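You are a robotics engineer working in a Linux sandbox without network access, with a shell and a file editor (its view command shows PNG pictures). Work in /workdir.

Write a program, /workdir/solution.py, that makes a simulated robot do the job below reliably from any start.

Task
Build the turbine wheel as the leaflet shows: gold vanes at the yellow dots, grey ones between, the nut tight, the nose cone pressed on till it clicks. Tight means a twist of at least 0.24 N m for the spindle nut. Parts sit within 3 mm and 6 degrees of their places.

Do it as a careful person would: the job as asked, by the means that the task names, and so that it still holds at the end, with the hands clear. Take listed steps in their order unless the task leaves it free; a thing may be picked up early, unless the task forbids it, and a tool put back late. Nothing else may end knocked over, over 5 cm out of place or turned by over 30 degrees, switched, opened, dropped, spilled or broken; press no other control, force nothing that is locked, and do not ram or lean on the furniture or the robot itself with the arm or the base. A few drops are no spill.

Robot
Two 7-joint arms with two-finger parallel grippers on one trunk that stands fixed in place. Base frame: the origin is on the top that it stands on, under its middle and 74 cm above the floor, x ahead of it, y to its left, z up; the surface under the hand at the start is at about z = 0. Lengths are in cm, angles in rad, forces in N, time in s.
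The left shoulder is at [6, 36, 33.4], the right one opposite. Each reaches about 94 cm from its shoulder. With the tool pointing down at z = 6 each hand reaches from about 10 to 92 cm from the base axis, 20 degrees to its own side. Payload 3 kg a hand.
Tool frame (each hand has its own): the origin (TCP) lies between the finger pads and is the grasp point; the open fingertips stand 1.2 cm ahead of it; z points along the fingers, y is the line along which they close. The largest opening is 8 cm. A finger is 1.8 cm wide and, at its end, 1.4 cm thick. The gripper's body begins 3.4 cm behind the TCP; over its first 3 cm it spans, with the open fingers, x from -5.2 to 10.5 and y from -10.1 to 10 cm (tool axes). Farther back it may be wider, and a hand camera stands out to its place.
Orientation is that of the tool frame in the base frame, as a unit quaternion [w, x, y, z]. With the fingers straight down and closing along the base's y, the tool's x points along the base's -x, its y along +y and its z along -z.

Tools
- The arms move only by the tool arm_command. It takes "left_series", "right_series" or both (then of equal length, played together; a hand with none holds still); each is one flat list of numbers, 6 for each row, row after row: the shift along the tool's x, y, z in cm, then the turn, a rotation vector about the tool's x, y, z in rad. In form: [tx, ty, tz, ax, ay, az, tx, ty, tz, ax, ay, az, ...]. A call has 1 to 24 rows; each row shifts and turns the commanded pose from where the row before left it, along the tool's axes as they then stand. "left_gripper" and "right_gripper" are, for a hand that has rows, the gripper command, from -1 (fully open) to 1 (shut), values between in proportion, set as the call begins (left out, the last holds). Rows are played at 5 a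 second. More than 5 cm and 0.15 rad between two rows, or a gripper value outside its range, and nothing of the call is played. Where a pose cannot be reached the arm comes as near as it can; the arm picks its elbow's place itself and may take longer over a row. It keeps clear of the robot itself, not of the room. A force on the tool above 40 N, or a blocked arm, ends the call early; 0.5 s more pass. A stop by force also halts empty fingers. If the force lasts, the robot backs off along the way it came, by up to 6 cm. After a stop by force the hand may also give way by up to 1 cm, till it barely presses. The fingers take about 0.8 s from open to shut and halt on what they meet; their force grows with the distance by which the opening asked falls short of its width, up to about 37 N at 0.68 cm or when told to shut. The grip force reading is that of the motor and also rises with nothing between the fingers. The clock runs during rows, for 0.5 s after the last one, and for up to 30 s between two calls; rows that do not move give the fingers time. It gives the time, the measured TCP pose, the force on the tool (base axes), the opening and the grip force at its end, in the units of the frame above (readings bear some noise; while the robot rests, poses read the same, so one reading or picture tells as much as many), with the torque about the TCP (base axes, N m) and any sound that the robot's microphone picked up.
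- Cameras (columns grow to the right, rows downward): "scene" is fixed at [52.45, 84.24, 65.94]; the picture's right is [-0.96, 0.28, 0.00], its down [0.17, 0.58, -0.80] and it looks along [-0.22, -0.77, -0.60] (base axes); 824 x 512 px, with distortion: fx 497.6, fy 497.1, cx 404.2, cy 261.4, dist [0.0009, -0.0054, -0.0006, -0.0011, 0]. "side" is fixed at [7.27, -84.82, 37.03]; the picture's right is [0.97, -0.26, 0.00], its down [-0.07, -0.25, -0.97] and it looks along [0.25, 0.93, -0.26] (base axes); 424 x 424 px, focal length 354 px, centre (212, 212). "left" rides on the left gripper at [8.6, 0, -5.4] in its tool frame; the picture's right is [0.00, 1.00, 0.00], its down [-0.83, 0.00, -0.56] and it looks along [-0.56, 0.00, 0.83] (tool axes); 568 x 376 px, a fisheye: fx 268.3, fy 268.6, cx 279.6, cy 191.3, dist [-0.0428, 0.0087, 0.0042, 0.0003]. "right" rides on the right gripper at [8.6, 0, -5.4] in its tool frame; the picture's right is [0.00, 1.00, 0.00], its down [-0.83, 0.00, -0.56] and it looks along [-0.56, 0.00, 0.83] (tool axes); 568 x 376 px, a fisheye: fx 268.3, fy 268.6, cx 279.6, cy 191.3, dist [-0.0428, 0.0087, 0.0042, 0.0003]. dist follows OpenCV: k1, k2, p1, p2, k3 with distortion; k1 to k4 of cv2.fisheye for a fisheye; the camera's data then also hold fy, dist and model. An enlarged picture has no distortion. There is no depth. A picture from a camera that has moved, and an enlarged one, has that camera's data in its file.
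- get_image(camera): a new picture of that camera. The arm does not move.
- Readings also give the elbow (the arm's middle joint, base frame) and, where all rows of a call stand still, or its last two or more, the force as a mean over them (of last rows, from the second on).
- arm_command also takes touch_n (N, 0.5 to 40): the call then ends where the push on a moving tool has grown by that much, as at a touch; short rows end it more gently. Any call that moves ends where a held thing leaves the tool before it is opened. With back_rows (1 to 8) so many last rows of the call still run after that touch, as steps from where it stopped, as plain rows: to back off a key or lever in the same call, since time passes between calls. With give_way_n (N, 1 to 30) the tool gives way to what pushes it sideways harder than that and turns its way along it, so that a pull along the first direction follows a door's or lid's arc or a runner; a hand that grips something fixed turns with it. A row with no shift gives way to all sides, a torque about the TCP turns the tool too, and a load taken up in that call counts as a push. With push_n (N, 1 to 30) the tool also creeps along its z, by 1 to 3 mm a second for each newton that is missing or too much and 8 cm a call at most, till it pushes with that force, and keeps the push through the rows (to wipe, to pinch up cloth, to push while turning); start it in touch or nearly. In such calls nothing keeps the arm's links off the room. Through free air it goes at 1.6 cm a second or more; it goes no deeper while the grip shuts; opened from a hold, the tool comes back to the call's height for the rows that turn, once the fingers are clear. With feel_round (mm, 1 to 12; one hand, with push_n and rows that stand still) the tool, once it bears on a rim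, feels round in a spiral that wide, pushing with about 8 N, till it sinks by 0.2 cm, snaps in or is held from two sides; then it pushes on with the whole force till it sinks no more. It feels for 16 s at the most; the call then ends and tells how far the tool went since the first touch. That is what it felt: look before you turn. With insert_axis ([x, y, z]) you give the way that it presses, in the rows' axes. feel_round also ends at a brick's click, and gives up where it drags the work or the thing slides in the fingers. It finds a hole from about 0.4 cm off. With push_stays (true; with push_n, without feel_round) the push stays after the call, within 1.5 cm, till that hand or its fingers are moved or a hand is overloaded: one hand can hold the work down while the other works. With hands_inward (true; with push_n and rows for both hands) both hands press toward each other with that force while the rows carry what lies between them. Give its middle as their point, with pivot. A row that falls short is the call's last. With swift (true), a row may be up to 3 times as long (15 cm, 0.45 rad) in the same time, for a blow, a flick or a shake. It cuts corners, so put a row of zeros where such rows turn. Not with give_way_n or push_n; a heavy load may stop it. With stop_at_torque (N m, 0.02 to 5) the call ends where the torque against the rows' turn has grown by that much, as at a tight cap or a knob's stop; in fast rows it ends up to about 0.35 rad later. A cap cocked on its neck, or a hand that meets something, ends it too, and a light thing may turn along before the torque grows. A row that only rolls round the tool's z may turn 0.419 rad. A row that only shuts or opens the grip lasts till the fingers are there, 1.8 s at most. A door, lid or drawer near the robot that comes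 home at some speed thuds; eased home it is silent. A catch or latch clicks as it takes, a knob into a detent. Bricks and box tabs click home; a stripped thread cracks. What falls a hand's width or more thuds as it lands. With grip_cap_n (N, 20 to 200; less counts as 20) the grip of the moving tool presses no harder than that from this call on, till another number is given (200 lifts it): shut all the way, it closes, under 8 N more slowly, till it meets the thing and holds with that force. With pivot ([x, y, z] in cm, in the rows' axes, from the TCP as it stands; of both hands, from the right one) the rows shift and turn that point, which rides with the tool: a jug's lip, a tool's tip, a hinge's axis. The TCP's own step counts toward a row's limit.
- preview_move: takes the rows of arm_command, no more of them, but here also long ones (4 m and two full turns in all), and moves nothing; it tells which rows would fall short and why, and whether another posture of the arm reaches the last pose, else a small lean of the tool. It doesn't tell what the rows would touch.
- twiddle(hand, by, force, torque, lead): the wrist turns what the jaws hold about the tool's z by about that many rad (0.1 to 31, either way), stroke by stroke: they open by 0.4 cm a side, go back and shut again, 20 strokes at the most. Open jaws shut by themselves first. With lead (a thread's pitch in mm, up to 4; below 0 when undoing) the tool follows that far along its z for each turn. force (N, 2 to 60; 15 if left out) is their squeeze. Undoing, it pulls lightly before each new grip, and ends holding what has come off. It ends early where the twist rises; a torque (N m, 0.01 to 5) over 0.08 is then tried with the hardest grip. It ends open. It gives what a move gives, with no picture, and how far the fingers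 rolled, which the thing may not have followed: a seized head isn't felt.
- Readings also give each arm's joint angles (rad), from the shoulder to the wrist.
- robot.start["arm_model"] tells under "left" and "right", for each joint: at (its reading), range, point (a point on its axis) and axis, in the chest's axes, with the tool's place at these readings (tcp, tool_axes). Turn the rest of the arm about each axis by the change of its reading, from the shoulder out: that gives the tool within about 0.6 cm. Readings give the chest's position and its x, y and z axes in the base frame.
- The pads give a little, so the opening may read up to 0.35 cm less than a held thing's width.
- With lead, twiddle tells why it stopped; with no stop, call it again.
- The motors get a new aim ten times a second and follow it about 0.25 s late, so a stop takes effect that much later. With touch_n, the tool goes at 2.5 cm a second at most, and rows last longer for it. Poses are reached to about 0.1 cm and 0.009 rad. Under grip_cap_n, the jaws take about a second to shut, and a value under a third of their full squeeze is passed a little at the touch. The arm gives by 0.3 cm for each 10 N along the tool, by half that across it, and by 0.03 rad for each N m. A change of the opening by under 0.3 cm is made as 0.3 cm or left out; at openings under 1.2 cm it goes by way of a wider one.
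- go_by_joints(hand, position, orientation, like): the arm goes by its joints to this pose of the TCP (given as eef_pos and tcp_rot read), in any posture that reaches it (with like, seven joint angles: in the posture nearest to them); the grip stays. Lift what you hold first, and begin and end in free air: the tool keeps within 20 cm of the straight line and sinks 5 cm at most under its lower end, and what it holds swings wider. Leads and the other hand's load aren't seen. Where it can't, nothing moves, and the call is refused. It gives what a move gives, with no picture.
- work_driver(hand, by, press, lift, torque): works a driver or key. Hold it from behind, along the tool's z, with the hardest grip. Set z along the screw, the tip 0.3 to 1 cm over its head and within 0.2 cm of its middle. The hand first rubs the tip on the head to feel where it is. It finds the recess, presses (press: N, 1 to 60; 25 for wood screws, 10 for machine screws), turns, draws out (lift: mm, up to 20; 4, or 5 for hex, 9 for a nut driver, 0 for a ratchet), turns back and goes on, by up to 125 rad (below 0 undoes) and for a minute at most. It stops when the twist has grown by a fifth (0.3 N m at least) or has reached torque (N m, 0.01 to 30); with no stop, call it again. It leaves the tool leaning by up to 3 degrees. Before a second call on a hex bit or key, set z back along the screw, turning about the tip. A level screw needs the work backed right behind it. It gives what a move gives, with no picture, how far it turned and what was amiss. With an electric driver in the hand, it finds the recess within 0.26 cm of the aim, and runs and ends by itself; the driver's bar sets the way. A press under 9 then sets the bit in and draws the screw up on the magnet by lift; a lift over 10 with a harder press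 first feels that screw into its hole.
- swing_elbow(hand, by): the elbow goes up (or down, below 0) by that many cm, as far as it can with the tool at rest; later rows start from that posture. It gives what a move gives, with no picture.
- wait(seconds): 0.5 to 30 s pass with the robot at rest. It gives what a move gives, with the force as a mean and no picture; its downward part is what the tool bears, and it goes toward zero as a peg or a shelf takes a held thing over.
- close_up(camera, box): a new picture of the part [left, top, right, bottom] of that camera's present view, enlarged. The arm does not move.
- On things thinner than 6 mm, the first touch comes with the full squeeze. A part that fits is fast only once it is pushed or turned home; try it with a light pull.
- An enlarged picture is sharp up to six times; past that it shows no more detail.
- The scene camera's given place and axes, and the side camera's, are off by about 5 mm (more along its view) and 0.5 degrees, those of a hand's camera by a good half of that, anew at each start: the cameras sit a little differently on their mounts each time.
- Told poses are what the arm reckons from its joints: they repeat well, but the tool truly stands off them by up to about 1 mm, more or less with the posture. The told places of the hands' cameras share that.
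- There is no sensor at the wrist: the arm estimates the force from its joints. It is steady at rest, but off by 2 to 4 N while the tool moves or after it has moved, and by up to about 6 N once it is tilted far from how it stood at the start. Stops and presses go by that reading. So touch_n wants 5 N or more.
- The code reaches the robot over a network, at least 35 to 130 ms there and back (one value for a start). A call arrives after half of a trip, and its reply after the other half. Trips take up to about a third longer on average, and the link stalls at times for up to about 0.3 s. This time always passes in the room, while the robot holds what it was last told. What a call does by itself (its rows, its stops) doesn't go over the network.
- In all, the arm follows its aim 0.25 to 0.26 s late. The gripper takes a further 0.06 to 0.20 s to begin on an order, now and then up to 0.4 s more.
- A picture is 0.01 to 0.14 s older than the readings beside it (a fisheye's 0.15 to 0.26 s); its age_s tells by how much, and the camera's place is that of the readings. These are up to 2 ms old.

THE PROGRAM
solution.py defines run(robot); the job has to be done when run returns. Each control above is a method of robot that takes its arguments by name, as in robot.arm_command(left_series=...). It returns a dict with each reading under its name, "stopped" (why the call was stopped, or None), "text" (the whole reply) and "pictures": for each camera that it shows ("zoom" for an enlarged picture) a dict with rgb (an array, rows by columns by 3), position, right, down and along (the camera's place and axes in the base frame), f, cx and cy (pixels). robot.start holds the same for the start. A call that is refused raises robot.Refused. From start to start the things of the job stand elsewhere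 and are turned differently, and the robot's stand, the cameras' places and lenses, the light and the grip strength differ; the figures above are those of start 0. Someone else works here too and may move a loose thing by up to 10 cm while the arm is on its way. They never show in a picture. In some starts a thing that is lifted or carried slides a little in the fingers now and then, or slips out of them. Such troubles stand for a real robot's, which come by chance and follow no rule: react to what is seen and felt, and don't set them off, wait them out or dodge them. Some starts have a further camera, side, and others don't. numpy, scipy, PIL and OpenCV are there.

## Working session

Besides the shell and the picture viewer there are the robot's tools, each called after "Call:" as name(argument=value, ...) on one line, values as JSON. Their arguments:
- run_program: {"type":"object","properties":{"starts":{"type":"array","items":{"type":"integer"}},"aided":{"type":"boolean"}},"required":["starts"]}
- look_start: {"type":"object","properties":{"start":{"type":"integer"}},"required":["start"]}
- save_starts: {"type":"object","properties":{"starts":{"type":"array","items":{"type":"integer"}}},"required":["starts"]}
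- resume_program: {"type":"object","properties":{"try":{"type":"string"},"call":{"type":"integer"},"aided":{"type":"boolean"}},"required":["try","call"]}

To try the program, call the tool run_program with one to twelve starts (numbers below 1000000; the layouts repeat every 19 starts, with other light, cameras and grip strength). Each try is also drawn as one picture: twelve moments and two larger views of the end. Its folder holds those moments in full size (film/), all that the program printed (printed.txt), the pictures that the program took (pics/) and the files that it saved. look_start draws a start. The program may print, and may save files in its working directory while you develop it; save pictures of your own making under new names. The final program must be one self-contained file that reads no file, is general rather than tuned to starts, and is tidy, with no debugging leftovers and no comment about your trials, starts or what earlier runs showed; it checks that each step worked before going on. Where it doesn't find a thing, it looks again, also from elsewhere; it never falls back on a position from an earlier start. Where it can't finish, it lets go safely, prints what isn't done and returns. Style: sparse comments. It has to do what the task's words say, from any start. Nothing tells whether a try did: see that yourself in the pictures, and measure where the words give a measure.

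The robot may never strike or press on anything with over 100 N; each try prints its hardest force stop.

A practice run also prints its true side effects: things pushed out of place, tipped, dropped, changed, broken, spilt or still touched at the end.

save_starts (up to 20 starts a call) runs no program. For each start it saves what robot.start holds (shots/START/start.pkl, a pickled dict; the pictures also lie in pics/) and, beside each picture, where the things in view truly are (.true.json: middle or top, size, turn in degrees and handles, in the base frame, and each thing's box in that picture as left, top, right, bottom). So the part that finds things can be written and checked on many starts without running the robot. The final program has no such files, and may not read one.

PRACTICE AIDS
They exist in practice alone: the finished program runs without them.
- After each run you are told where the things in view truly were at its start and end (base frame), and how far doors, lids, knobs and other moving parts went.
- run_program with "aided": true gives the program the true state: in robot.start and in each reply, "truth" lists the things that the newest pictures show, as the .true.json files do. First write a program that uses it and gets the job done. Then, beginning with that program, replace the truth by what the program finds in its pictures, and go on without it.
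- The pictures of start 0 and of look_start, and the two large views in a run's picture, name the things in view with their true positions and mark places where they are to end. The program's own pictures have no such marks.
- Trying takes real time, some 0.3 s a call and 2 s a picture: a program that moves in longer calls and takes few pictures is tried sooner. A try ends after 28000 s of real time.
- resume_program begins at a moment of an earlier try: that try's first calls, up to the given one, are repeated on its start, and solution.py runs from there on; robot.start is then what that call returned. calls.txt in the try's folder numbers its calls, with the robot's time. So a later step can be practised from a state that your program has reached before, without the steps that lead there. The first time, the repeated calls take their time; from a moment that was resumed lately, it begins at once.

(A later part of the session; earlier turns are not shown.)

```bash
cd /workdir; cat src/a_*.py src/b_*.py src/c_*.py
```

```text
"""Builds the turbine wheel: sleeve, disc, gold vanes, grey vanes, cover, washer, nut, nose cone.

Lengths are in cm. A pose is a 4 x 4 matrix. All looking is done with the hand cameras, by
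fitting the edges of a model of each part to enlarged pictures.
"""
from collections import namedtuple
from contextlib import suppress
from functools import cache
from itertools import product

import cv2
import numpy as np
from scipy.ndimage import binary_fill_holes
from scipy.optimize import least_squares
from scipy.sparse.csgraph import shortest_path
from scipy.spatial.distance import cdist
from scipy.spatial.transform import Rotation

PI = np.pi


def pose(p=(0, 0, 0), turn=(0, 0, 0)):
    T = np.eye(4)
    T[:3, :3] = Rotation.from_rotvec(turn).as_matrix()
    T[:3, 3] = p
    return T


def flat(x, y, z=0.0, yaw=0.0):
    return pose((x, y, z), (0, 0, yaw))


def downward(yaw, pitch=0.0):
    """A tool that points down with its camera side toward yaw, that side lifted by pitch."""
    return flat(0, 0, 0, yaw) @ pose(turn=(PI, 0, 0)) @ pose(turn=(0, pitch, 0))


def inv(T):
    out = np.eye(4)
    out[:3, :3] = T[:3, :3].T
    out[:3, 3] = -T[:3, :3].T @ T[:3, 3]
    return out


def apply(T, P):
    return np.asarray(P, float) @ T[:3, :3].T + T[:3, 3]


def turn_of(T):
    return Rotation.from_matrix(T[:3, :3]).as_rotvec()


def turned(T):
    return pose(turn=turn_of(T))


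def yaw_of(T):
    return np.arctan2(T[1, 0], T[0, 0])


def tilt_of(T):
    return np.arccos(np.clip(T[2, 2], -1, 1))


def lean_of(tool):
    return PI - tilt_of(tool)


def wrap(a, period=2 * PI):
    return (a + period / 2) % period - period / 2


def norm(v):
    return np.linalg.norm(v, axis=-1)


def raised(T, dz):
    return pose((0, 0, dz)) @ T


def at_height(T, z):
    return raised(T, z - T[2, 3])


def polygon(r, n, phase=0.0):
    a = phase + 2 * PI * np.arange(n) / n
    return np.c_[r * np.cos(a), r * np.sin(a)]


def level(points, z):
    return np.c_[points, np.full(len(points), z)]


def rectangle(x0, x1, y0, y1):
    return np.array([[x0, y0], [x1, y0], [x1, y1], [x0, y1]], float)


def along(a, b, gap):
    """Points between a and b about gap apart, and the line's direction at each."""
    a, b = np.array(a, float), np.array(b, float)
    n = max(1, int(round(norm(b - a) / gap)) - 1)
    return a + np.outer((np.arange(n) + 1) / (n + 1), b - a), np.tile((b - a) / norm(b - a), (n, 1))


class Shape:
    """A part's visible edges as sample points, its solids, and points on its skin to keep clear of."""

    def __init__(self, gap):
        self.gap = gap
        self.points, self.tangents, self.skin = np.zeros((3, 0, 3))
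        self.flanks, self.prisms, self.tubes = [], [], []

    def add(self, points, tangents):
        self.points = np.vstack([self.points, points])
        self.tangents = np.vstack([self.tangents, tangents])

    def line(self, a, b):
        self.add(*along(a, b, self.gap))

    def loop(self, corners, z):
        for a, b in zip(corners, np.roll(corners, -1, 0)):
            self.line([*a, z], [*b, z])

    def circle(self, r, z, centre=(0, 0)):
        c = polygon(1, max(12, int(2 * PI * r / self.gap)))
        self.add(level(r * c + centre, z), level(c[:, ::-1] * [-1, 1], 0))

    def prism(self, corners, z0, z1, edges=True):
        ahead = np.roll(corners, -1, 0)
        n = (ahead - corners)[:, ::-1] * [1, -1] / norm(ahead - corners)[:, None]
        self.prisms.append((np.vstack([level(n, 0), [0, 0, 1], [0, 0, -1]]), np.r_[(n * corners).sum(1), z1, -z0]))
        rim = np.vstack([corners] + [along(a, b, 0.7)[0] for a, b in zip(corners, ahead) if norm(b - a) > 1])
        self.skin = np.vstack([self.skin] + [level(rim, z) for z in np.linspace(z0, z1, 2 + int(z1 - z0))])
        if edges:
            self.loop(corners, z0)
            self.loop(corners, z1)
            for c in corners:
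                self.line([*c, z0], [*c, z1])

    def tube(self, bore, r, z0, z1, rims=(0, 1), top=None):
        """A turned solid of radius r, tapering to the radius top if that is given."""
        top = top or r
        self.tubes.append((bore, top, z0, z1))
        for radius, z in np.linspace((r, z0), (top, z1), 2 + int(z1 - z0)):
            self.skin = np.vstack([self.skin, level(polygon(radius, 3 + int(8 * radius)), z)])
        for i in rims:
            self.circle((r, top)[i], (z0, z1)[i])
        if z1 - z0 > 0.5:
            self.flanks.append((r, z0, top, z1))

    def hides(self, P, eye, margin=-0.004):
        """Which of the points P lie behind a solid, seen from eye (both in the part's frame)."""
        D = eye - P
        t0 = 0.04 / norm(D)
        hidden = np.zeros(len(P), bool)
        with np.errstate(divide='ignore', invalid='ignore'):
            for A, b in self.prisms:
                slope, room = D @ A.T + 1e-12, b + margin - P @ A.T
                t = room / slope
                enter = np.maximum(np.where(slope < 0, t, -np.inf).max(1), t0)
                hidden |= enter < np.minimum(np.where(slope > 0, t, np.inf).min(1), 1)
            for bore, r, z0, z1 in self.tubes:
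                ta, tb = (z0 - margin - P[:, 2]) / D[:, 2], (z1 + margin - P[:, 2]) / D[:, 2]
                lo, hi = np.maximum(np.minimum(ta, tb), t0), np.minimum(np.maximum(ta, tb), 1)
                mid = np.clip(-(P[:, :2] * D[:, :2]).sum(1) / ((D[:, :2] ** 2).sum(1) + 1e-12), lo, hi)
                near, first, last = (norm(P[:, :2] + t[:, None] * D[:, :2]) for t in (mid, lo, hi))
                hidden |= (lo < hi) & (near < r + margin) & (np.maximum(first, last) > bore - margin)
        return hidden

    def visible(self, eye):
        parts = [(self.points, self.tangents)]
        rho, phi = np.hypot(eye[0], eye[1]), np.arctan2(eye[1], eye[0])
        for r0, z0, r1, z1 in self.flanks:
            c = (r0 + (r1 - r0) / (z1 - z0) * (eye[2] - z0)) / max(rho, 1e-6)
            for a in (phi + np.arccos(c), phi - np.arccos(c)) if abs(c) < 1 else ():
                u = np.array([np.cos(a), np.sin(a)])
                parts.append(along([*(r0 * u), z0], [*(r1 * u), z1], self.gap))
        P, T = np.vstack([p for p, _ in parts]), np.vstack([t for _, t in parts])
        keep = ~self.hides(P, eye)
        return P[keep], T[keep]


def stand_shape():
    s = Shape(0.25)
    s.tube(0, 6.49, 0, 1.04)
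    s.tube(0, 1.875, 1.04, 3.97)
    s.prism(polygon(1.09, 6), 3.97, 9.28)
    s.tube(0, 0.595, 9.5, 12.45, rims=())
    s.tube(0, 0.4, 12.6, 13.55, rims=())
    for screw in polygon(5.21, 3, PI):
        s.circle(0.168, 1.52, screw)
    return s


def ring_shape(bore, r, height):
    s = Shape(0.16)
    s.tube(bore, r, 0, height)
    s.circle(bore + 0.1, height)
    s.circle(bore + 0.1, 0)
    return s


def disc_shape():
    s = Shape(0.25)
    s.tube(0, 5.59, 0, 0.3)
    s.tube(1.0, 1.69, 0.3, 4.12, rims=(1,))
    s.loop(polygon(1.13, 6, PI / 6), 4.12)
    s.loop(polygon(3.31, 12, PI / 12), 2.53)
    s.loop(polygon(4.10, 12, PI / 12), 2.53)
    s.tubes.append((3.25, 3.96, 0.3, 2.53))
    s.skin = np.vstack([s.skin, level(polygon(3.3, 24), 2.53)])
    for dot in polygon(3.61, 6):
        s.circle(0.325, 2.53, dot)
    for k in range(12):
        turn = flat(0, 0, 0, (2 * k + 1) * PI / 12)[:2, :2].T
        foot = np.array([[4.095, -0.385], [5.107, -0.99], [5.2, 0], [5.107, 0.99], [4.095, 0.385]]) @ turn
        s.prism(foot, 0.3, 2.39, edges=False)
        s.loop(np.array([[4.192, -0.33], [5.026, -0.826], [5.11, 0], [5.026, 0.826], [4.192, 0.33]]) @ turn, 2.53)
        for i in (1, 3):
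            s.line([*foot[i], 0.3], [*foot[i], 2.39])
    return s


def vane_shape():
    s = Shape(0.2)
    s.prism(np.array([[-2.73, -0.636], [-1.515, -0.31], [-1.515, 0.31], [-2.73, 0.636]]), 0.03, 2.17)
    s.prism(rectangle(-1.515, -1.25, -1.145, 1.145), 0.03, 2.17)
    s.prism(np.array([[-1.25, -0.45], [2.44, -0.65], [2.44, 0.65], [-1.25, 0.45]]), 0.2, 2.0, edges=False)
    s.prism(rectangle(2.44, 2.75, -1.3, 1.3), 0.03, 2.17)
    return s


def cover_shape():
    s = Shape(0.25)
    s.tube(1.78, 5.4, 0, 0.3, rims=(1,))
    s.tube(1.78, 2.4, 0.3, 1.9)
    s.circle(1.78, 1.9)
    return s


def cone_shape():
    s = Shape(0.14)
    s.tube(0, 1.8, 0, 1.2, rims=(0,))
    s.tube(0, 1.8, 1.2, 2.35, rims=(), top=1.49)
    s.tube(0, 1.49, 2.35, 3.45, rims=(), top=0.88)
    s.tube(0, 0.88, 3.45, 4.15, rims=(1,), top=0.28)
    return s


Grip = namedtuple('Grip', 'tool width lay', defaults=[np.eye(4)])
LEANS = (0, 0.3, -0.3, 0.55, -0.5, 0.75, 0.9)


def lowest_tcp(pitch):
    """The height that keeps the fingertips just off the table."""
    return 1.2 * np.cos(pitch) + 0.95 * abs(np.sin(pitch)) + 0.17


def grip(x, y, z, width, yaw=0.0, pitch=0.0):
    """The tool's pose in a part's frame."""
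    return Grip(pose((x, y, max(z, lowest_tcp(pitch)))) @ downward(yaw, pitch), width)


class Kind:
    """A kind of part. Its frame has z up along the spindle and the origin on its underside.

    seats are its places in the frame of its host, spins the turns that leave it looking the same,
    grips the holds to build with, spare_grips lists of holds that only serve to move it (the surest
    list first), and topple is the turn by which it may come to lie on its side.
    """

    def __init__(self, name, colour, shape, host=None, seats=(), grips=(), spare_grips=(), spins=12, turns=(0,), topple=None):
        self.name, self.colour, self.shape, self.host, self.seats = name, colour, shape, host, seats
        self.grips, self.spare_grips, self.turns = grips, spare_grips, turns
        self.spins = [flat(0, 0, 0, 2 * PI * k / spins) for k in range(spins)]
        self.low, self.high = shape.skin.min(0), shape.skin.max(0)
        self.middle = np.array([0, 0, self.high[2] / 2])
        self.radius = norm(shape.skin - self.middle).max()
        self.body = np.random.default_rng(0).uniform(self.low, self.high, (600, 3))
        self.rests = [np.eye(4)] + ([] if topple is None else [self.grounded(topple)])

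    def grounded(self, T):
        """The part turned as in T, with its middle over the origin and its lowest point on the table."""
        return pose((*-apply(T, self.middle)[:2], -apply(T, self.shape.skin)[:, 2].min())) @ T


def round_kind(name, colour, shape, host, seat, height, width, **more):
    spare = [grip(0, 0, height, width, pitch=pitch) for pitch in LEANS]
    return Kind(name, colour, shape, host, [seat], [grip(0, 0, height, width)], [spare], **more)


def vane_kind(colour, first):
    seats = [flat(0, 0, 0, k * PI / 6) @ pose((6.85, 0, 0.3)) for k in range(first, 12, 2)]
    grips = [grip(2.85, 0, 2.0, 2.6, pitch=pitch) for pitch in (0, -0.2, 0.2, 0.35)]
    square = [(2.6, 0, 2.6, 0), (-1.4, 0, 2.3, 0), (0, 0, 5.5, PI / 2)]
    skew = [(x, y * side, width, yaw * side) for side in (1, -1) for x, y, width, yaw in
            [(2.8, 0, 2.6, 0.25), (2.8, 0, 2.5, 0.45), (-1.5, 0, 2.3, 0.3), (0, 0.33, 5.8, PI / 2 + 0.34)]]
    spare = [[grip(x, y, 1.4, width, yaw + turn, pitch) for (x, y, width, yaw), turn, pitch in product(holds, (0, PI), LEANS)]
             for holds in (square, skew)]
    return Kind(colour + ' vane', colour, VANE, DISC, seats, grips, spare, spins=1, turns=(0, PI),
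                topple=pose(turn=(0, -0.04, 0)) @ pose(turn=(PI / 2, 0, 0)))


ON_EDGE = pose(turn=(0, PI / 2, 0))
VANE = vane_shape()
STAND = Kind('stand', 'blue', stand_shape(), turns=np.arange(12) * PI / 18)
SLEEVE = round_kind('sleeve', 'gold', ring_shape(1.145, 1.885, 1.6), STAND, flat(0, 0, 4.0), 1.6, 3.8, topple=ON_EDGE)
DISC = round_kind('disc', 'grey', disc_shape(), STAND, flat(0, 0, 5.6, PI / 6), 4.2, 3.4,
                  spins=6, turns=np.arange(8) * PI / 24)
GOLD, GREY = vane_kind('gold', 0), vane_kind('grey', 1)
COVER = round_kind('cover plate', 'grey', cover_shape(), DISC, flat(0, 0, 2.53), 1.8, 4.8)
WASHER = round_kind('washer', 'grey', ring_shape(0.64, 2.2, 0.9), STAND, flat(0, 0, 10.0), 1.35, 4.4, topple=ON_EDGE)
NUT = round_kind('nut', 'grey', ring_shape(0.63, 1.78, 1.42), STAND, flat(0, 0, 10.9), 1.35, 3.6, topple=ON_EDGE)
CONE = round_kind('nose cone', 'red', cone_shape(), STAND, flat(0, 0, 12.4), 1.35, 3.6,
                  topple=pose(turn=(0, PI / 2 + 0.2, 0)))
ORDER = (SLEEVE, DISC, GOLD, GREY, COVER, WASHER, NUT, CONE)

SPINDLE_TIP, PITCH_MM, TIGHT = 13.6, 1.75, 0.24
# The lowest height of the TCP at which a part is let go: the palm, the cover and the thread set the limits.
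LET_GO = {SLEEVE: 10.5, DISC: 10.5, COVER: 10.5, WASHER: 11.5, NUT: 13.35, CONE: 14.0}
# A vane hangs outward in its slot till the cover is clamped on it.
DROOP = pose((-1.25, 0, 0)) @ pose(turn=(0, 0.09, 0)) @ pose((1.25, 0, 0))
# Only the camber of its blade tells a vane from one that is upside down.
UPSIDE_DOWN = pose((0, 0, 2.2), (PI, 0, 0))
BLADE = np.array([[[x, y, 1.1 + z] for y, z in section] for x, section in (
    (-0.9, [(-0.5, 0.83), (-0.39, 0.96), (0.02, 0.82), (0.41, 0.41), (0.5, -0.04), (0.39, -0.64), (0.09, -1.06)]),
    (2.1, [(-0.79, 0.67), (-0.6, 0.79), (0.01, 0.68), (0.43, 0.26), (0.54, -0.2), (0.57, -0.6), (0.48, -0.93)]))])


class Thing:
    def __init__(self, kind, place):
        self.kind, self.place = kind, place

    @property
    def middle(self):
        return apply(self.place, self.kind.middle)

    @property
    def upright(self):
        return tilt_of(self.place) < 0.5

    def spare_grips(self):
        """For a fallen part: the holds by which a tilt of the hand turns it toward upright, then those that only move it."""
        if self.upright:
            return self.kind.spare_grips
        kind, up, tumbles, shifts = self.kind, self.place[2, :3], [], []
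        axle = self.place[:3, :3] @ ((1, 0, 0) if kind.shape is VANE or up[2] < -0.8 else np.cross(up, (0, 0, 1)))
        x, y, z = apply(self.place, (0, 0, min(kind.middle[2], 1.1)))
        frame = inv(self.place) @ flat(x, y, 0, np.arctan2(axle[1], axle[0]))
        holds = [(0, PI / 2)] + [(2.6, 0), (-1.4, 0)] * (kind.shape is VANE)
        for (ahead, yaw), turn, pitch in product(holds, (0, PI), LEANS):
            tool = frame @ grip(ahead, 0, z, 0, yaw + turn, pitch).tool
            skin = apply(inv(tool), kind.shape.skin)
            width = np.ptp(skin[np.hypot(skin[:, 0], skin[:, 2]) < 1.7, 1]) if ahead else np.ptp(skin[:, 1])
            shifts.append(Grip(tool, width, turned(self.place)))
            for after in (-0.45, 0.9):
                lay = downward(0, after) @ inv(tool)
                if not ahead and abs(after - pitch) > 1.15 and lay[2, 2] > up[2] + 0.5:
                    tumbles.append(Grip(tool, width, turned(lay)))
        return [tumbles, shifts]


def signed_angle(a, b, axis):
    return np.arctan2((np.cross(a, b) * axis).sum(-1), (a * b).sum(-1))


def spun(v, axis, a):
    """v turned by a about an axis that is square to it."""
    return v * np.cos(a)[..., None] + np.cross(axis, v) * np.sin(a)[..., None]


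class Arm:
    """Closed-form kinematics of one arm, in the joint angles that the robot reports."""
    UPPER, FORE, CRANK, WRIST, TOOL = 31.6, 38.4, 8.25, 8.8, 20.7

    def __init__(self, name, start):
        model = start['arm_model'][name]
        self.name = name
        self.shoulder = np.add(model['point'][0], start['chest position'])
        self.side = np.sign(self.shoulder[1])
        self.limits = np.array(model['range'])
        self.sign = np.array([-self.side, 1, -self.side, 1, -self.side, 1, -self.side])

    def frames(self, q):
        """Tool pose, and the points and axes of the links, for any array of postures."""
        q = np.moveaxis(np.asarray(q, float) * self.sign, -1, 0)
        up = np.zeros(q.shape[1:] + (3,)) + [0, 0, 1]
        a2 = spun(np.array([0, 1.0, 0]), up, q[0])
        upper = spun(up, a2, q[1])
        a4 = spun(a2, upper, q[2])
        fore = spun(upper, a4, q[3])
        a6 = spun(a4, fore, q[4])
        z = spun(fore, a6, q[5])
        out = np.cross(z, a6)
        elbow = self.shoulder + self.UPPER * upper + self.CRANK * np.cross(a4, upper)
        wrist = elbow - self.CRANK * np.cross(a4, fore) + self.FORE * fore
        y = spun(a6, z, q[6])
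        T = np.zeros(q.shape[1:] + (4, 4))
        T[..., :3, :] = np.stack([np.cross(y, z), y, z, wrist + self.WRIST * out + self.TOOL * z], -1)
        T[..., 3, 3] = 1
        return T, dict(a2=a2, upper=upper, a4=a4, elbow=elbow, fore=fore, wrist=wrist, a6=a6, out=out)

    def tool(self, q):
        return self.frames(q)[0]

    def postures(self, T, q7):
        """All postures within the joint limits that reach T with one of the wrist rolls q7."""
        q7 = np.tile(q7, 4)
        bend, flip = np.repeat([[1, -1, 1, -1], [1, 1, -1, -1]], len(q7) // 4, 1)
        z, up = T[:3, 2], np.array([0, 0, 1.0])
        a6 = spun(T[:3, 1], z, -q7 * self.sign[6])
        out = np.cross(z, a6)
        w = T[:3, 3] - self.TOOL * z - self.WRIST * out - self.shoulder
        d = norm(w)
        la, lb = np.hypot(self.UPPER, self.CRANK), np.hypot(self.FORE, self.CRANK)
        ka, kb = np.arctan2(self.CRANK, self.UPPER), np.arctan2(self.CRANK, self.FORE)
        with np.errstate(invalid='ignore', divide='ignore'):
            q4 = PI + ka + kb - np.arccos((la ** 2 + lb ** 2 - d ** 2) / (2 * la * lb))
            lean = np.arccos((lb ** 2 + d ** 2 - la ** 2) / (2 * lb * d)) + kb
            wo, wz = (w * out).sum(1), w @ z
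            phi = np.arctan2(wz, wo) + bend * np.arccos(d * np.cos(lean) / np.hypot(wo, wz))
            fore = out * np.cos(phi)[:, None] + z * np.sin(phi)[:, None]
            a4 = np.cross(w, fore)
            a4 /= norm(a4)[:, None]
            upper = spun(fore, a4, -q4)
            a2 = np.cross(up, upper) * flip[:, None]
            a2 /= norm(a2)[:, None]
            q = np.c_[np.arctan2(-a2[:, 0], a2[:, 1]), signed_angle(up, upper, a2), signed_angle(a2, a4, upper), q4,
                      signed_angle(a4, a6, fore), wrap(signed_angle(fore, z, a6) - 1.3) + 1.3, q7 * self.sign[6]]
        q *= self.sign
        return q[self.slack(q) > 0]

    def slack(self, q):
        return np.minimum(q - self.limits[:, 0], self.limits[:, 1] - q).min(-1)

    def strain(self, q):
        """How unnatural a posture is, or how near a joint's end."""
        return np.abs(q) @ [0.15, 0, 0.5, 0, 0.3, 0, 0] + 6 * np.maximum(0.35 - self.slack(q), 0)

    def balls(self, q):
        """Balls (x, y, z, r) round the links: shoulder and upper arm, elbow, forearm and wrist, hand."""
        T, f = self.frames(q)
        x, y, z, tcp = np.moveaxis(T[..., :3, :], -1, 0)
        shoulder, elbow, wrist = self.shoulder, f['elbow'], f['wrist']
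        centres = [shoulder + 7 * f['a2'], shoulder - 7 * f['a2'], shoulder + 11 * f['upper'],
                   shoulder + 21 * f['upper'], elbow + 5.5 * f['a4'], elbow - 5.5 * f['a4'],
                   wrist - 26 * f['fore'], wrist - 17 * f['fore'] + 4 * f['a6'], wrist - 9 * f['fore'] + 7 * f['a6'],
                   wrist + 7.5 * f['a6'], wrist, tcp - 22 * z, tcp - 15 * z,
                   tcp - 7 * z + 7 * y, tcp - 7 * z - 7 * y, tcp - 7 * z + 8 * x, tcp - 2 * z]
        radii = [6.2, 6.2, 6.2, 6.2, 6, 6, 6, 5, 4.5, 5.5, 5.5, 5.5, 5, 4, 4, 3, 4]
        centres = np.stack(centres, -2)
        return np.concatenate([centres, np.broadcast_to(radii, centres.shape[:-1])[..., None]], -1)
```

```bash
cd /workdir; cat src/d_*.py src/e_*.py
```

```text
def finger_boxes(opening):
    """Boxes (x0, y0, z0, x1, y1, z1) round the fingers, in the tool frame."""
    one = np.array([[-0.95, 0, -0.6, 0.95, 1.45, 1.2], [-1, 0.4, -1.3, 1, 2, -0.1], [-1.1, 0.9, -3.4, 1.1, 2.7, -1]])
    one[:, [1, 4]] += opening / 2
    return np.vstack([one, one[:, [0, 4, 2, 3, 1, 5]] * [1, -1, 1, 1, -1, 1]])


HAND_BOXES = np.array([[-1.7, -10.4, -5, 1.7, 10.4, -3.4], [-3, -10.4, -11, 3, 10.4, -5],
                       [-5.3, -1.8, -8.3, -2.5, 1.8, -4.6], [6.9, -1.4, -8.6, 10.8, 1.4, -4.6],
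                       [2.5, -0.9, -10, 7, 0.9, -6.5], [-4.5, -9.2, -17, 4.5, 4.5, -11]])
CORNERS = np.array(list(product((0, 3), (1, 4), (2, 5))))


def hand_boxes(opening, load=None):
    """Boxes round the whole hand, and round what it holds (a Thing placed in the tool frame)."""
    boxes = [finger_boxes(opening), HAND_BOXES]
    if load:
        skin = apply(load.place, load.kind.shape.skin)
        boxes.append(np.r_[skin.min(0), skin.max(0)])
    return np.vstack(boxes)


def box_gap(T, boxes, balls, far=3.0):
    """Least gap, up to far, between the boxes at any of the tool poses T and the balls."""
    T = T.reshape(-1, 4, 4)
    balls = balls[cdist(balls[:, :3], T[:, :3, 3]).min(1) < 24 + balls[:, 3]]
    local = (balls[:, :3] - T[:, None, :3, 3]) @ T[:, :3, :3]
    pad = balls[:, 3:] + far
    near = ((local > boxes[:, :3].min(0) - pad) & (local < boxes[:, 3:].max(0) + pad)).all(-1)
    p = local[near][:, None]
    d = np.maximum(boxes[:, :3] - p, p - boxes[:, 3:])
    gaps = (norm(np.maximum(d, 0)) + np.minimum(d.max(-1), 0)).min(1) - balls[np.nonzero(near)[1], 3]
    return gaps.min(initial=far)


def ball_gap(sets, balls):
    """Least gap between each set of balls and the other balls."""
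    own = sets.reshape(-1, 4)
    gaps = (cdist(own[:, :3], balls[:, :3]) - balls[:, 3]).min(1, initial=99) - own[:, 3]
    return gaps.reshape(sets.shape[:-1]).min(-1)


def in_the_way(a, b, balls):
    s = np.clip((balls[:, :3] - a) @ (b - a) / norm(b - a) ** 2, 0, 1)
    return (norm(a + np.outer(s, b - a) - balls[:, :3]) < balls[:, 3]).any()


class Room:
    """What is known to stand where. The balls round the robot's body include the gap that it keeps from itself."""
    LEAFLET = (42, 16, 26)
    MAST = ([[0, 0, 2.5, 5]] + [[x, 0, 9.5, 3.2] for x in np.arange(-10, 5.1, 2.5)]
            + [[2.7 - 0.22 * z, 0, z, 2.5] for z in np.arange(13, 90, 3)])
    COLUMN = [[-8, 0, 2, 11], [0, 0, 0, 10.5], [0, 0, 6.5, 10.5], [0, 0, 14, 8], [0, 0, 20, 8], [0, 0, 27, 8],
              [0, 0, 33.4, 8]]

    def __init__(self, shoulders):
        self.body = np.vstack([self.MAST] + [np.add(self.COLUMN, [x, y, 0, 0]) for x, y, _ in shoulders])
        self.built, self.loose = [], []
        self.leaflet = np.zeros((0, 4))
        self.floor, self.wall = self.LEAFLET[2], 64.0

    def set_leaflet(self, foot):
        """foot: the middle of its lower edge, x pointing the way it leans."""
        width, lean, height = self.LEAFLET
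        sheet = [[0.8 + s * lean, y, s * height] for s in np.linspace(0, 1, 16) for y in np.linspace(-width / 2, width / 2, 22)]
        self.leaflet = level(apply(foot, sheet), 1.5)
        self.floor, self.wall = 0.0, foot[0, 3] + lean + 2

    def scenery(self, without=None):
        skins = [apply(t.place, t.kind.shape.skin) for t in self.built + self.loose if t is not without]
        return np.vstack([self.leaflet] + [level(skin, 0.0) for skin in skins])

    def hand_gap(self, T, boxes, scenery):
        """The hand's gap from the table, the wall and the things on the table."""
        T = T.reshape(-1, 4, 4)
        corners = boxes[:, CORNERS].reshape(-1, 3) @ T[:, :3, :3].transpose(0, 2, 1) + T[:, None, :3, 3]
        scenery = scenery[scenery[:, 2] + scenery[:, 3] > corners[..., 2].min() - 3]
        return min(corners[..., 2].min() - self.floor + 0.15, self.wall - corners[..., 0].max(), box_gap(T, boxes, scenery))

    def link_gap(self, arm, q):
        """For each posture, the gap that the links keep beyond what they need."""
        balls = arm.balls(q)
        links = balls[..., 4:13, :]
        wheel = [[*t.middle[:2], 11, 2.6] if t.kind is STAND else [*t.middle, t.kind.radius] for t in self.built]
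        tall = np.vstack([self.leaflet[::3], *wheel])
        own = norm(balls[..., :4, None, :3] - balls[..., None, 9:, :3]) - balls[..., :4, None, 3] - balls[..., None, 9:, 3]
        return np.min([ball_gap(links, self.body), ball_gap(links, tall) - 2.5, own.min((-1, -2)) - 1,
                       (links[..., 2] - links[..., 3]).min(-1) - self.floor - 3,
                       self.wall - (links[..., 0] + links[..., 3]).max(-1)], 0)


MOUNT = pose((8.6, 0, -5.4))
MOUNT[:3, :3] = Rotation.from_matrix([[0, -0.8268, -0.5625], [1, 0, 0], [0, -0.5625, 0.8268]]).as_matrix()
FISHEYE_F, FISHEYE_CENTRE = 266.0, np.array([279.6, 191.3])
SIGHT = np.array([-np.sin(0.38), 0, np.cos(0.38)])
COLOURS = ('mat', 'red', 'gold', 'blue', 'grey')
Fit = namedtuple('Fit', 'place score weight')

# A spread says how far a part may be from where it is expected: shifts and turns in its own frame.
FREE = np.array([1, 1, 1, 0.1, 0.1, 0.1])
ASKEW = np.array([1, 1, 1, 0.3, 0.3, 0.3])


def lying(place):
    """The spread of a part that can only slide and turn on the table."""
    vertical = np.abs(place[2, :3]) > 0.7
    return np.r_[np.where(vertical, 0.04, 1), np.where(vertical, 0.5, 0.004 if place[2, 2] > 0.9 else 0.03)]


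def offset(A, B):
    D = inv(A) @ B
    return np.r_[D[:3, 3], turn_of(D)]


def nudges(*axes):
    """All poses on a grid; each axis is (its index in an offset, span, step)."""
    values = [[0.0]] * 6
    for index, span, step in axes:
        values[index] = np.linspace(-span, span, 1 + 2 * int(round(span / step)))
    rows = np.array(list(product(*values)))
    T = np.tile(np.eye(4), (len(rows), 1, 1))
    T[:, :3, 3], T[:, :3, :3] = rows[:, :3], Rotation.from_rotvec(rows[:, 3:]).as_matrix()
    return T


NEARBY = nudges((0, 1.05, 0.15), (1, 1.05, 0.15), (5, 0.15, 0.05))
TILTS = nudges((0, 0.6, 0.2), (1, 0.6, 0.2), (2, 0.6, 0.6), (3, 0.3, 0.15), (4, 0.3, 0.15))


class View:
    """An enlarged picture of a hand's camera."""

    def __init__(self, picture, hand):
        self.rgb, self.f = picture['rgb'], picture['f']
        self.centre = np.array([picture['cx'], picture['cy']])
        axes = Rotation.from_matrix(np.c_[picture['right'], picture['down'], picture['along']]).as_matrix()
        self.tool = pose(hand.tool[:3, 3])
        self.tool[:3, :3] = axes @ MOUNT[:3, :3].T
        self.hand, self.aim, self.opening = hand, hand.aim, hand.opening
        self.size = np.array(self.rgb.shape[1::-1])
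        self.soft = cv2.GaussianBlur(16 * np.sqrt(self.rgb.astype(np.float32) + 8), (0, 0), 1.0)
        logs = np.log(cv2.GaussianBlur(self.rgb.astype(np.float32), (0, 0), 1.2) + 6)
        tint = logs[..., [0, 2]] - logs[..., 1:2]
        if hand.mat_tint is None:
            hand.mat_tint = np.median(tint[(tint[..., 0] < -0.08) & (tint[..., 1] < -0.05)], 0)
        red, blue = np.moveaxis(tint - hand.mat_tint, -1, 0)
        tests = [(abs(red) < 0.12) & (abs(blue) < 0.16), (red > 0.7) & (blue > -0.4), blue < -0.3,
                 (blue > 0.4) & (red < 0.2), (red > 0) & (blue > -0.16)]
        self.colour = np.select(tests, range(len(COLOURS)), len(COLOURS)).astype(np.uint8)
        self.fingers = Shape(1)
        for x0, y0, z0, x1, y1, z1 in finger_boxes(self.opening):
            self.fingers.prism(rectangle(x0, x1, y0, y1), z0, z1, edges=False)

    @property
    def camera(self):
        return self.tool @ self.hand.mount

    def project(self, P):
        Q = apply(inv(self.camera), P)
        return self.centre + self.f * Q[..., :2] / np.maximum(Q[..., 2:], 0.1)

    def shows(self, pixels, margin=0):
        return ((pixels >= margin) & (pixels <= self.size - 1 - margin)).all(-1)

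    def lookup(self, pixels):
        u, v = np.moveaxis(np.clip(pixels.round(), 0, self.size - 1).astype(int), -1, 0)
        return v, u

    def has(self, colour, P):
        pixels = self.project(P)
        return self.shows(pixels) & (self.colour[self.lookup(pixels)] == COLOURS.index(colour))

    def clear(self, P, screens=()):
        """Which points are in the picture, with neither the fingers nor these things in front of them."""
        keep = self.shows(self.project(P), 6)
        for shape, place in [(self.fingers, self.tool)] + [(t.kind.shape, t.place) for t in screens]:
            keep &= ~shape.hides(apply(inv(place), P), apply(inv(place), self.camera[:3, 3]), 0.02)
        return keep

    def exposed(self, shape, place, screens):
        P, tangents = shape.visible(apply(inv(place), self.camera[:3, 3]))
        keep = self.clear(apply(place, P), screens)
        return P[keep], tangents[keep]

    def edges_near(self, P, tangents, reach):
        """For each point of a model's edge, the picture's edge across from it, its normal and its strength."""
        pixels = self.project(P)
        t = self.project(P + 0.01 * tangents) - pixels
        t /= norm(t)[:, None] + 1e-9
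        n, steps = t[:, ::-1] * [-1, 1], np.arange(-reach - 2, reach + 3)
        grid = pixels[:, None, None] + steps[:, None, None] * n[:, None, None] + np.linspace(-3, 3, 5)[:, None] * t[:, None, None]
        grid = grid.astype(np.float32).reshape(len(P), -1, 2)
        profile = cv2.remap(self.soft, grid, None, cv2.INTER_LINEAR, borderMode=cv2.BORDER_REPLICATE)
        profile = profile.reshape(len(P), len(steps), 5, 3).mean(2)
        slope = norm(profile[:, 2:] - profile[:, :-2]) / 2
        before, peak, after = slope[:, :-2], slope[:, 1:-1], slope[:, 2:]
        merit = np.where((peak >= after) & (peak > before), np.sqrt(peak), 0) * np.exp(-(steps[2:-2] / reach) ** 2)
        best = np.arange(len(P)), merit.argmax(1)
        a, b, c = before[best], peak[best], after[best]
        across = steps[2:-2][best[1]] + np.clip(0.5 * (a - c) / np.minimum(a - 2 * b + c, -1e-6), -1, 1)
        return pixels + across[:, None] * n, n, np.clip((b - 1.5) / 4, 0, 1) * (merit[best] > 0)

    def edge_maps(self, reach):
        """For eight directions, how near each pixel is to an edge that runs that way."""
        gx, gy = (cv2.Sobel(self.soft, -1, dx, 1 - dx, scale=1 / 8) for dx in (1, 0))
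        xx, yy, xy = (gx * gx).sum(2), (gy * gy).sum(2), (gx * gy).sum(2)
        strength, angle = np.clip((np.sqrt(xx + yy) - 2) / 4, 0, 1), np.arctan2(2 * xy, xx - yy) + np.float32(PI)
        kernel = cv2.getStructuringElement(cv2.MORPH_ELLIPSE, (2 * reach - 1,) * 2)
        maps = [strength * np.maximum(np.cos(angle - k * np.float32(PI / 4)), 0) ** 2 for k in range(8)]
        return np.array([cv2.GaussianBlur(cv2.dilate(m, kernel), (0, 0), reach / 2) for m in maps])

    def fit(self, shape, guess, spread, screens=(), start=None, reaches=(6, 4, 3)):
        """Moves a shape till its edges lie on the picture's. The score is the share of edges found."""
        T = guess if start is None else start
        for reach in reaches:
            P, tangents = self.exposed(shape, T, screens)
            if len(P) < 20:
                return Fit(T, 0.0, np.zeros((6, 6)))
            target, n, strength = self.edges_near(apply(T, P), tangents @ T[:3, :3].T, reach)
            for _ in range(6):
                M = inv(self.camera) @ T
                Q = apply(M, P)
                miss = ((self.centre + self.f * Q[:, :2] / Q[:, 2:] - target) * n).sum(1)
                pull = np.c_[n, -(n * Q[:, :2]).sum(1) / Q[:, 2]] * self.f / Q[:, 2:] @ M[:3, :3]
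                J = np.c_[pull, np.cross(P, pull)]
                w = 0.25 * strength / (1 + (miss / max(0.8, reach / 4)) ** 2)
                weight = J.T @ (J * w[:, None])
                step = -np.linalg.solve(weight + np.diag(spread ** -2), J.T @ (w * miss) + offset(guess, T) / spread ** 2)
                T = T @ pose(step[:3], step[3:])
        tolerance = max(1.0, 0.03 * self.f / Q[:, 2].mean())
        return Fit(T, np.mean(strength * np.exp(-0.5 * (miss / tolerance) ** 2)), weight)

    def locate(self, shape, guess, moves, spread, screens=()):
        """Tries a shape at all these moves from the guess, and fits the likeliest."""
        P, tangents = self.exposed(shape, guess, screens)
        if len(P) < 20:
            return Fit(guess, 0.0, np.zeros((6, 6)))
        some = np.random.default_rng(0).permutation(len(P))[:160]
        places = guess @ moves
        pixels, ahead = (self.project(p[some] @ places[:, :3, :3].transpose(0, 2, 1) + places[:, None, :3, 3])
                         for p in (P, P + 0.01 * tangents))
        way = np.round(np.arctan2(*np.moveaxis(ahead - pixels, -1, 0)[::-1]) * 8 / PI).astype(int) % 8
        reach = max(2, round(0.08 * self.f / norm(guess[:3, 3] - self.camera[:3, 3])))
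        merit = (self.edge_maps(reach)[(way, *self.lookup(pixels))] * self.shows(pixels)).mean(1)
        fits = []
        for _ in range(3):
            k = merit.argmax()
            fits.append(self.fit(shape, guess, spread, screens, places[k], (2 * reach + 2, reach + 2, 4, 3)))
            merit[norm(pixels - pixels[k]).mean(1) < 2.5 * reach] = -1
        return max(fits, key=lambda fit: fit.score)

    def share(self, colour, thing, screens=()):
        """The share of a thing's outline that shows this colour."""
        eye = apply(inv(thing.place), self.camera[:3, 3])
        P = thing.kind.body
        P = apply(thing.place, P[thing.kind.shape.hides(P + (P - eye) * 0.5, eye, -0.06)])
        P = P[self.clear(P, screens)]
        return self.has(colour, P).mean() if len(P) > 5 else 0.0

    def plan(self, z, scale=6, half=30):
        """The colours on a level plane, seen from above, and the grid of their places."""
        eye, ahead = self.camera[:3, 3], self.camera[:3, :3] @ np.r_[self.size / 2 - self.centre, self.f]
        middle = np.round(eye + ahead * (z - eye[2]) / ahead[2])
        steps = np.arange(-half * scale, half * scale + 1) / scale
        grid = np.stack([*np.meshgrid(middle[0] + steps, middle[1] + steps), np.full((len(steps),) * 2, z)], -1)
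        pixels = self.project(grid)
        return np.where(self.shows(pixels), self.colour[self.lookup(pixels)], 255), grid


@cache
def outlines(kind, fallen, scale=6):
    """For each way that a part can lie: weights that average over its outline from above, and over a band round it."""
    half, found = int((kind.radius + 1.5) * scale), []
    grid = np.stack(np.meshgrid(*[np.arange(-half, half + 1) / scale] * 2), -1).reshape(-1, 2)
    for yaw in np.arange(36) * PI / 18 if fallen or kind.shape is VANE else [0.0]:
        back = inv(flat(0, 0, 0, yaw) @ kind.rests[fallen])
        inside = kind.shape.hides(apply(back, level(grid, -1)), apply(back, (0, 0, 1e4))).reshape(2 * half + 1, -1)
        apart = cv2.distanceTransform(np.uint8(~binary_fill_holes(inside)), cv2.DIST_L2, 3) / scale
        band = (apart > 0.6) & (apart < 1.2)
        found.append((yaw, inside / inside.sum(), band / band.sum()))
    return found


def detect(view, kinds, upset=()):
    """The parts of these kinds on the mat in a view from above. The upset kinds may lie on their sides."""
    colours, grid = view.plan(1.1)
    mat, found = np.float32(colours == 0), []
    for kind, fallen in [(kind, 0) for kind in kinds] + [(kind, 1) for kind in kinds if kind in upset and kind.rests[1:]]:
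        own, ways = np.float32(colours == COLOURS.index(kind.colour)), outlines(kind, fallen)
        merits = [cv2.filter2D(own, -1, inside) + 0.7 * cv2.filter2D(mat, -1, band) - 0.7 for _, inside, band in ways]
        merit, way = np.max(merits, 0), np.argmax(merits, 0)
        for _ in range(len(kind.seats) + 4):
            at = np.unravel_index(merit.argmax(), merit.shape)
            if merit[at] < 0.66:
                break
            turns = (0, PI) if fallen else kind.turns
            guesses = [flat(*grid[at][:2], 0, ways[way[at]][0] + turn) @ kind.rests[fallen] for turn in turns]
            fit = max((view.fit(kind.shape, g, lying(g), reaches=(7, 5, 3, 2)) for g in guesses), key=lambda f: f.score)
            if fit.score > 0.42 and fit.score + merit[at] > 1.25:
                found.append((fit.score + merit[at] + 0.1 * kind.radius, Thing(kind, fit.place)))
            merit[norm(grid - grid[at]) < 0.9 * kind.radius] = 0
    kept = []
    for _, thing in sorted(found, key=lambda f: -f[0]):
        kept += [] if any(overlap(thing, other) for other in kept) else [thing]
    return kept


def blade_match(view, place):
    """How well the outline of a vane's blade lies on edges of the picture."""
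    eye, x = apply(inv(place), view.camera[:3, 3]), np.array([1.0, 0, 0])
    sections = np.linspace(*BLADE, 16)
    across = signed_angle(([0, 0, 1.1] - eye) * (1 - x), (sections - eye) * (1 - x), x)
    P = apply(place, np.vstack([sections[np.arange(16), k] for k in (across.argmin(1), across.argmax(1))]))
    scale = view.f / norm(eye)
    target, n, strength = view.edges_near(P, np.tile(place[:3, 0], (len(P), 1)), int(0.25 * scale))
    miss = ((view.project(P) - target) * n).sum(1) / scale
    return np.mean(strength * np.exp(-0.5 * (miss / 0.06) ** 2))


def recognise(view, thing, screens, upset):
    """The place of a loose part, seen from close by, or None. One that fits badly may have fallen over or lie askew."""
    kind = thing.kind

    def near(place):
        middle = pose(apply(place, kind.middle))
        return view.locate(kind.shape, place, inv(place) @ middle @ NEARBY @ inv(middle) @ place, lying(place), screens)

    fit = near(thing.place)
    if fit.score < 0.7:
        rivals = [fit] + [near(flat(*thing.middle[:2], 0, yaw_of(thing.place) + turn) @ rest)
                          for rest in kind.rests for turn in np.arange(12) * PI / 6]
        best = max(rivals, key=lambda f: f.score)
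        askew = view.locate(kind.shape, best.place, TILTS, ASKEW, screens)
        fit = max((fit, 0.3), (best, 0.15), (askew, 0), key=lambda o: o[0].score + o[1])[0]
    if fit.score < 0.4:
        return None
    flipped = fit.place @ UPSIDE_DOWN
    if upset and kind.shape is VANE and blade_match(view, flipped) > blade_match(view, fit.place) + 0.15:
        return flipped
    return fit.place


def overlap(a, b):
    reach = max(min(-a.kind.low[0], a.kind.high[1]), min(-b.kind.low[0], b.kind.high[1]))
    return norm((a.middle - b.middle)[:2]) < reach + 0.4
```

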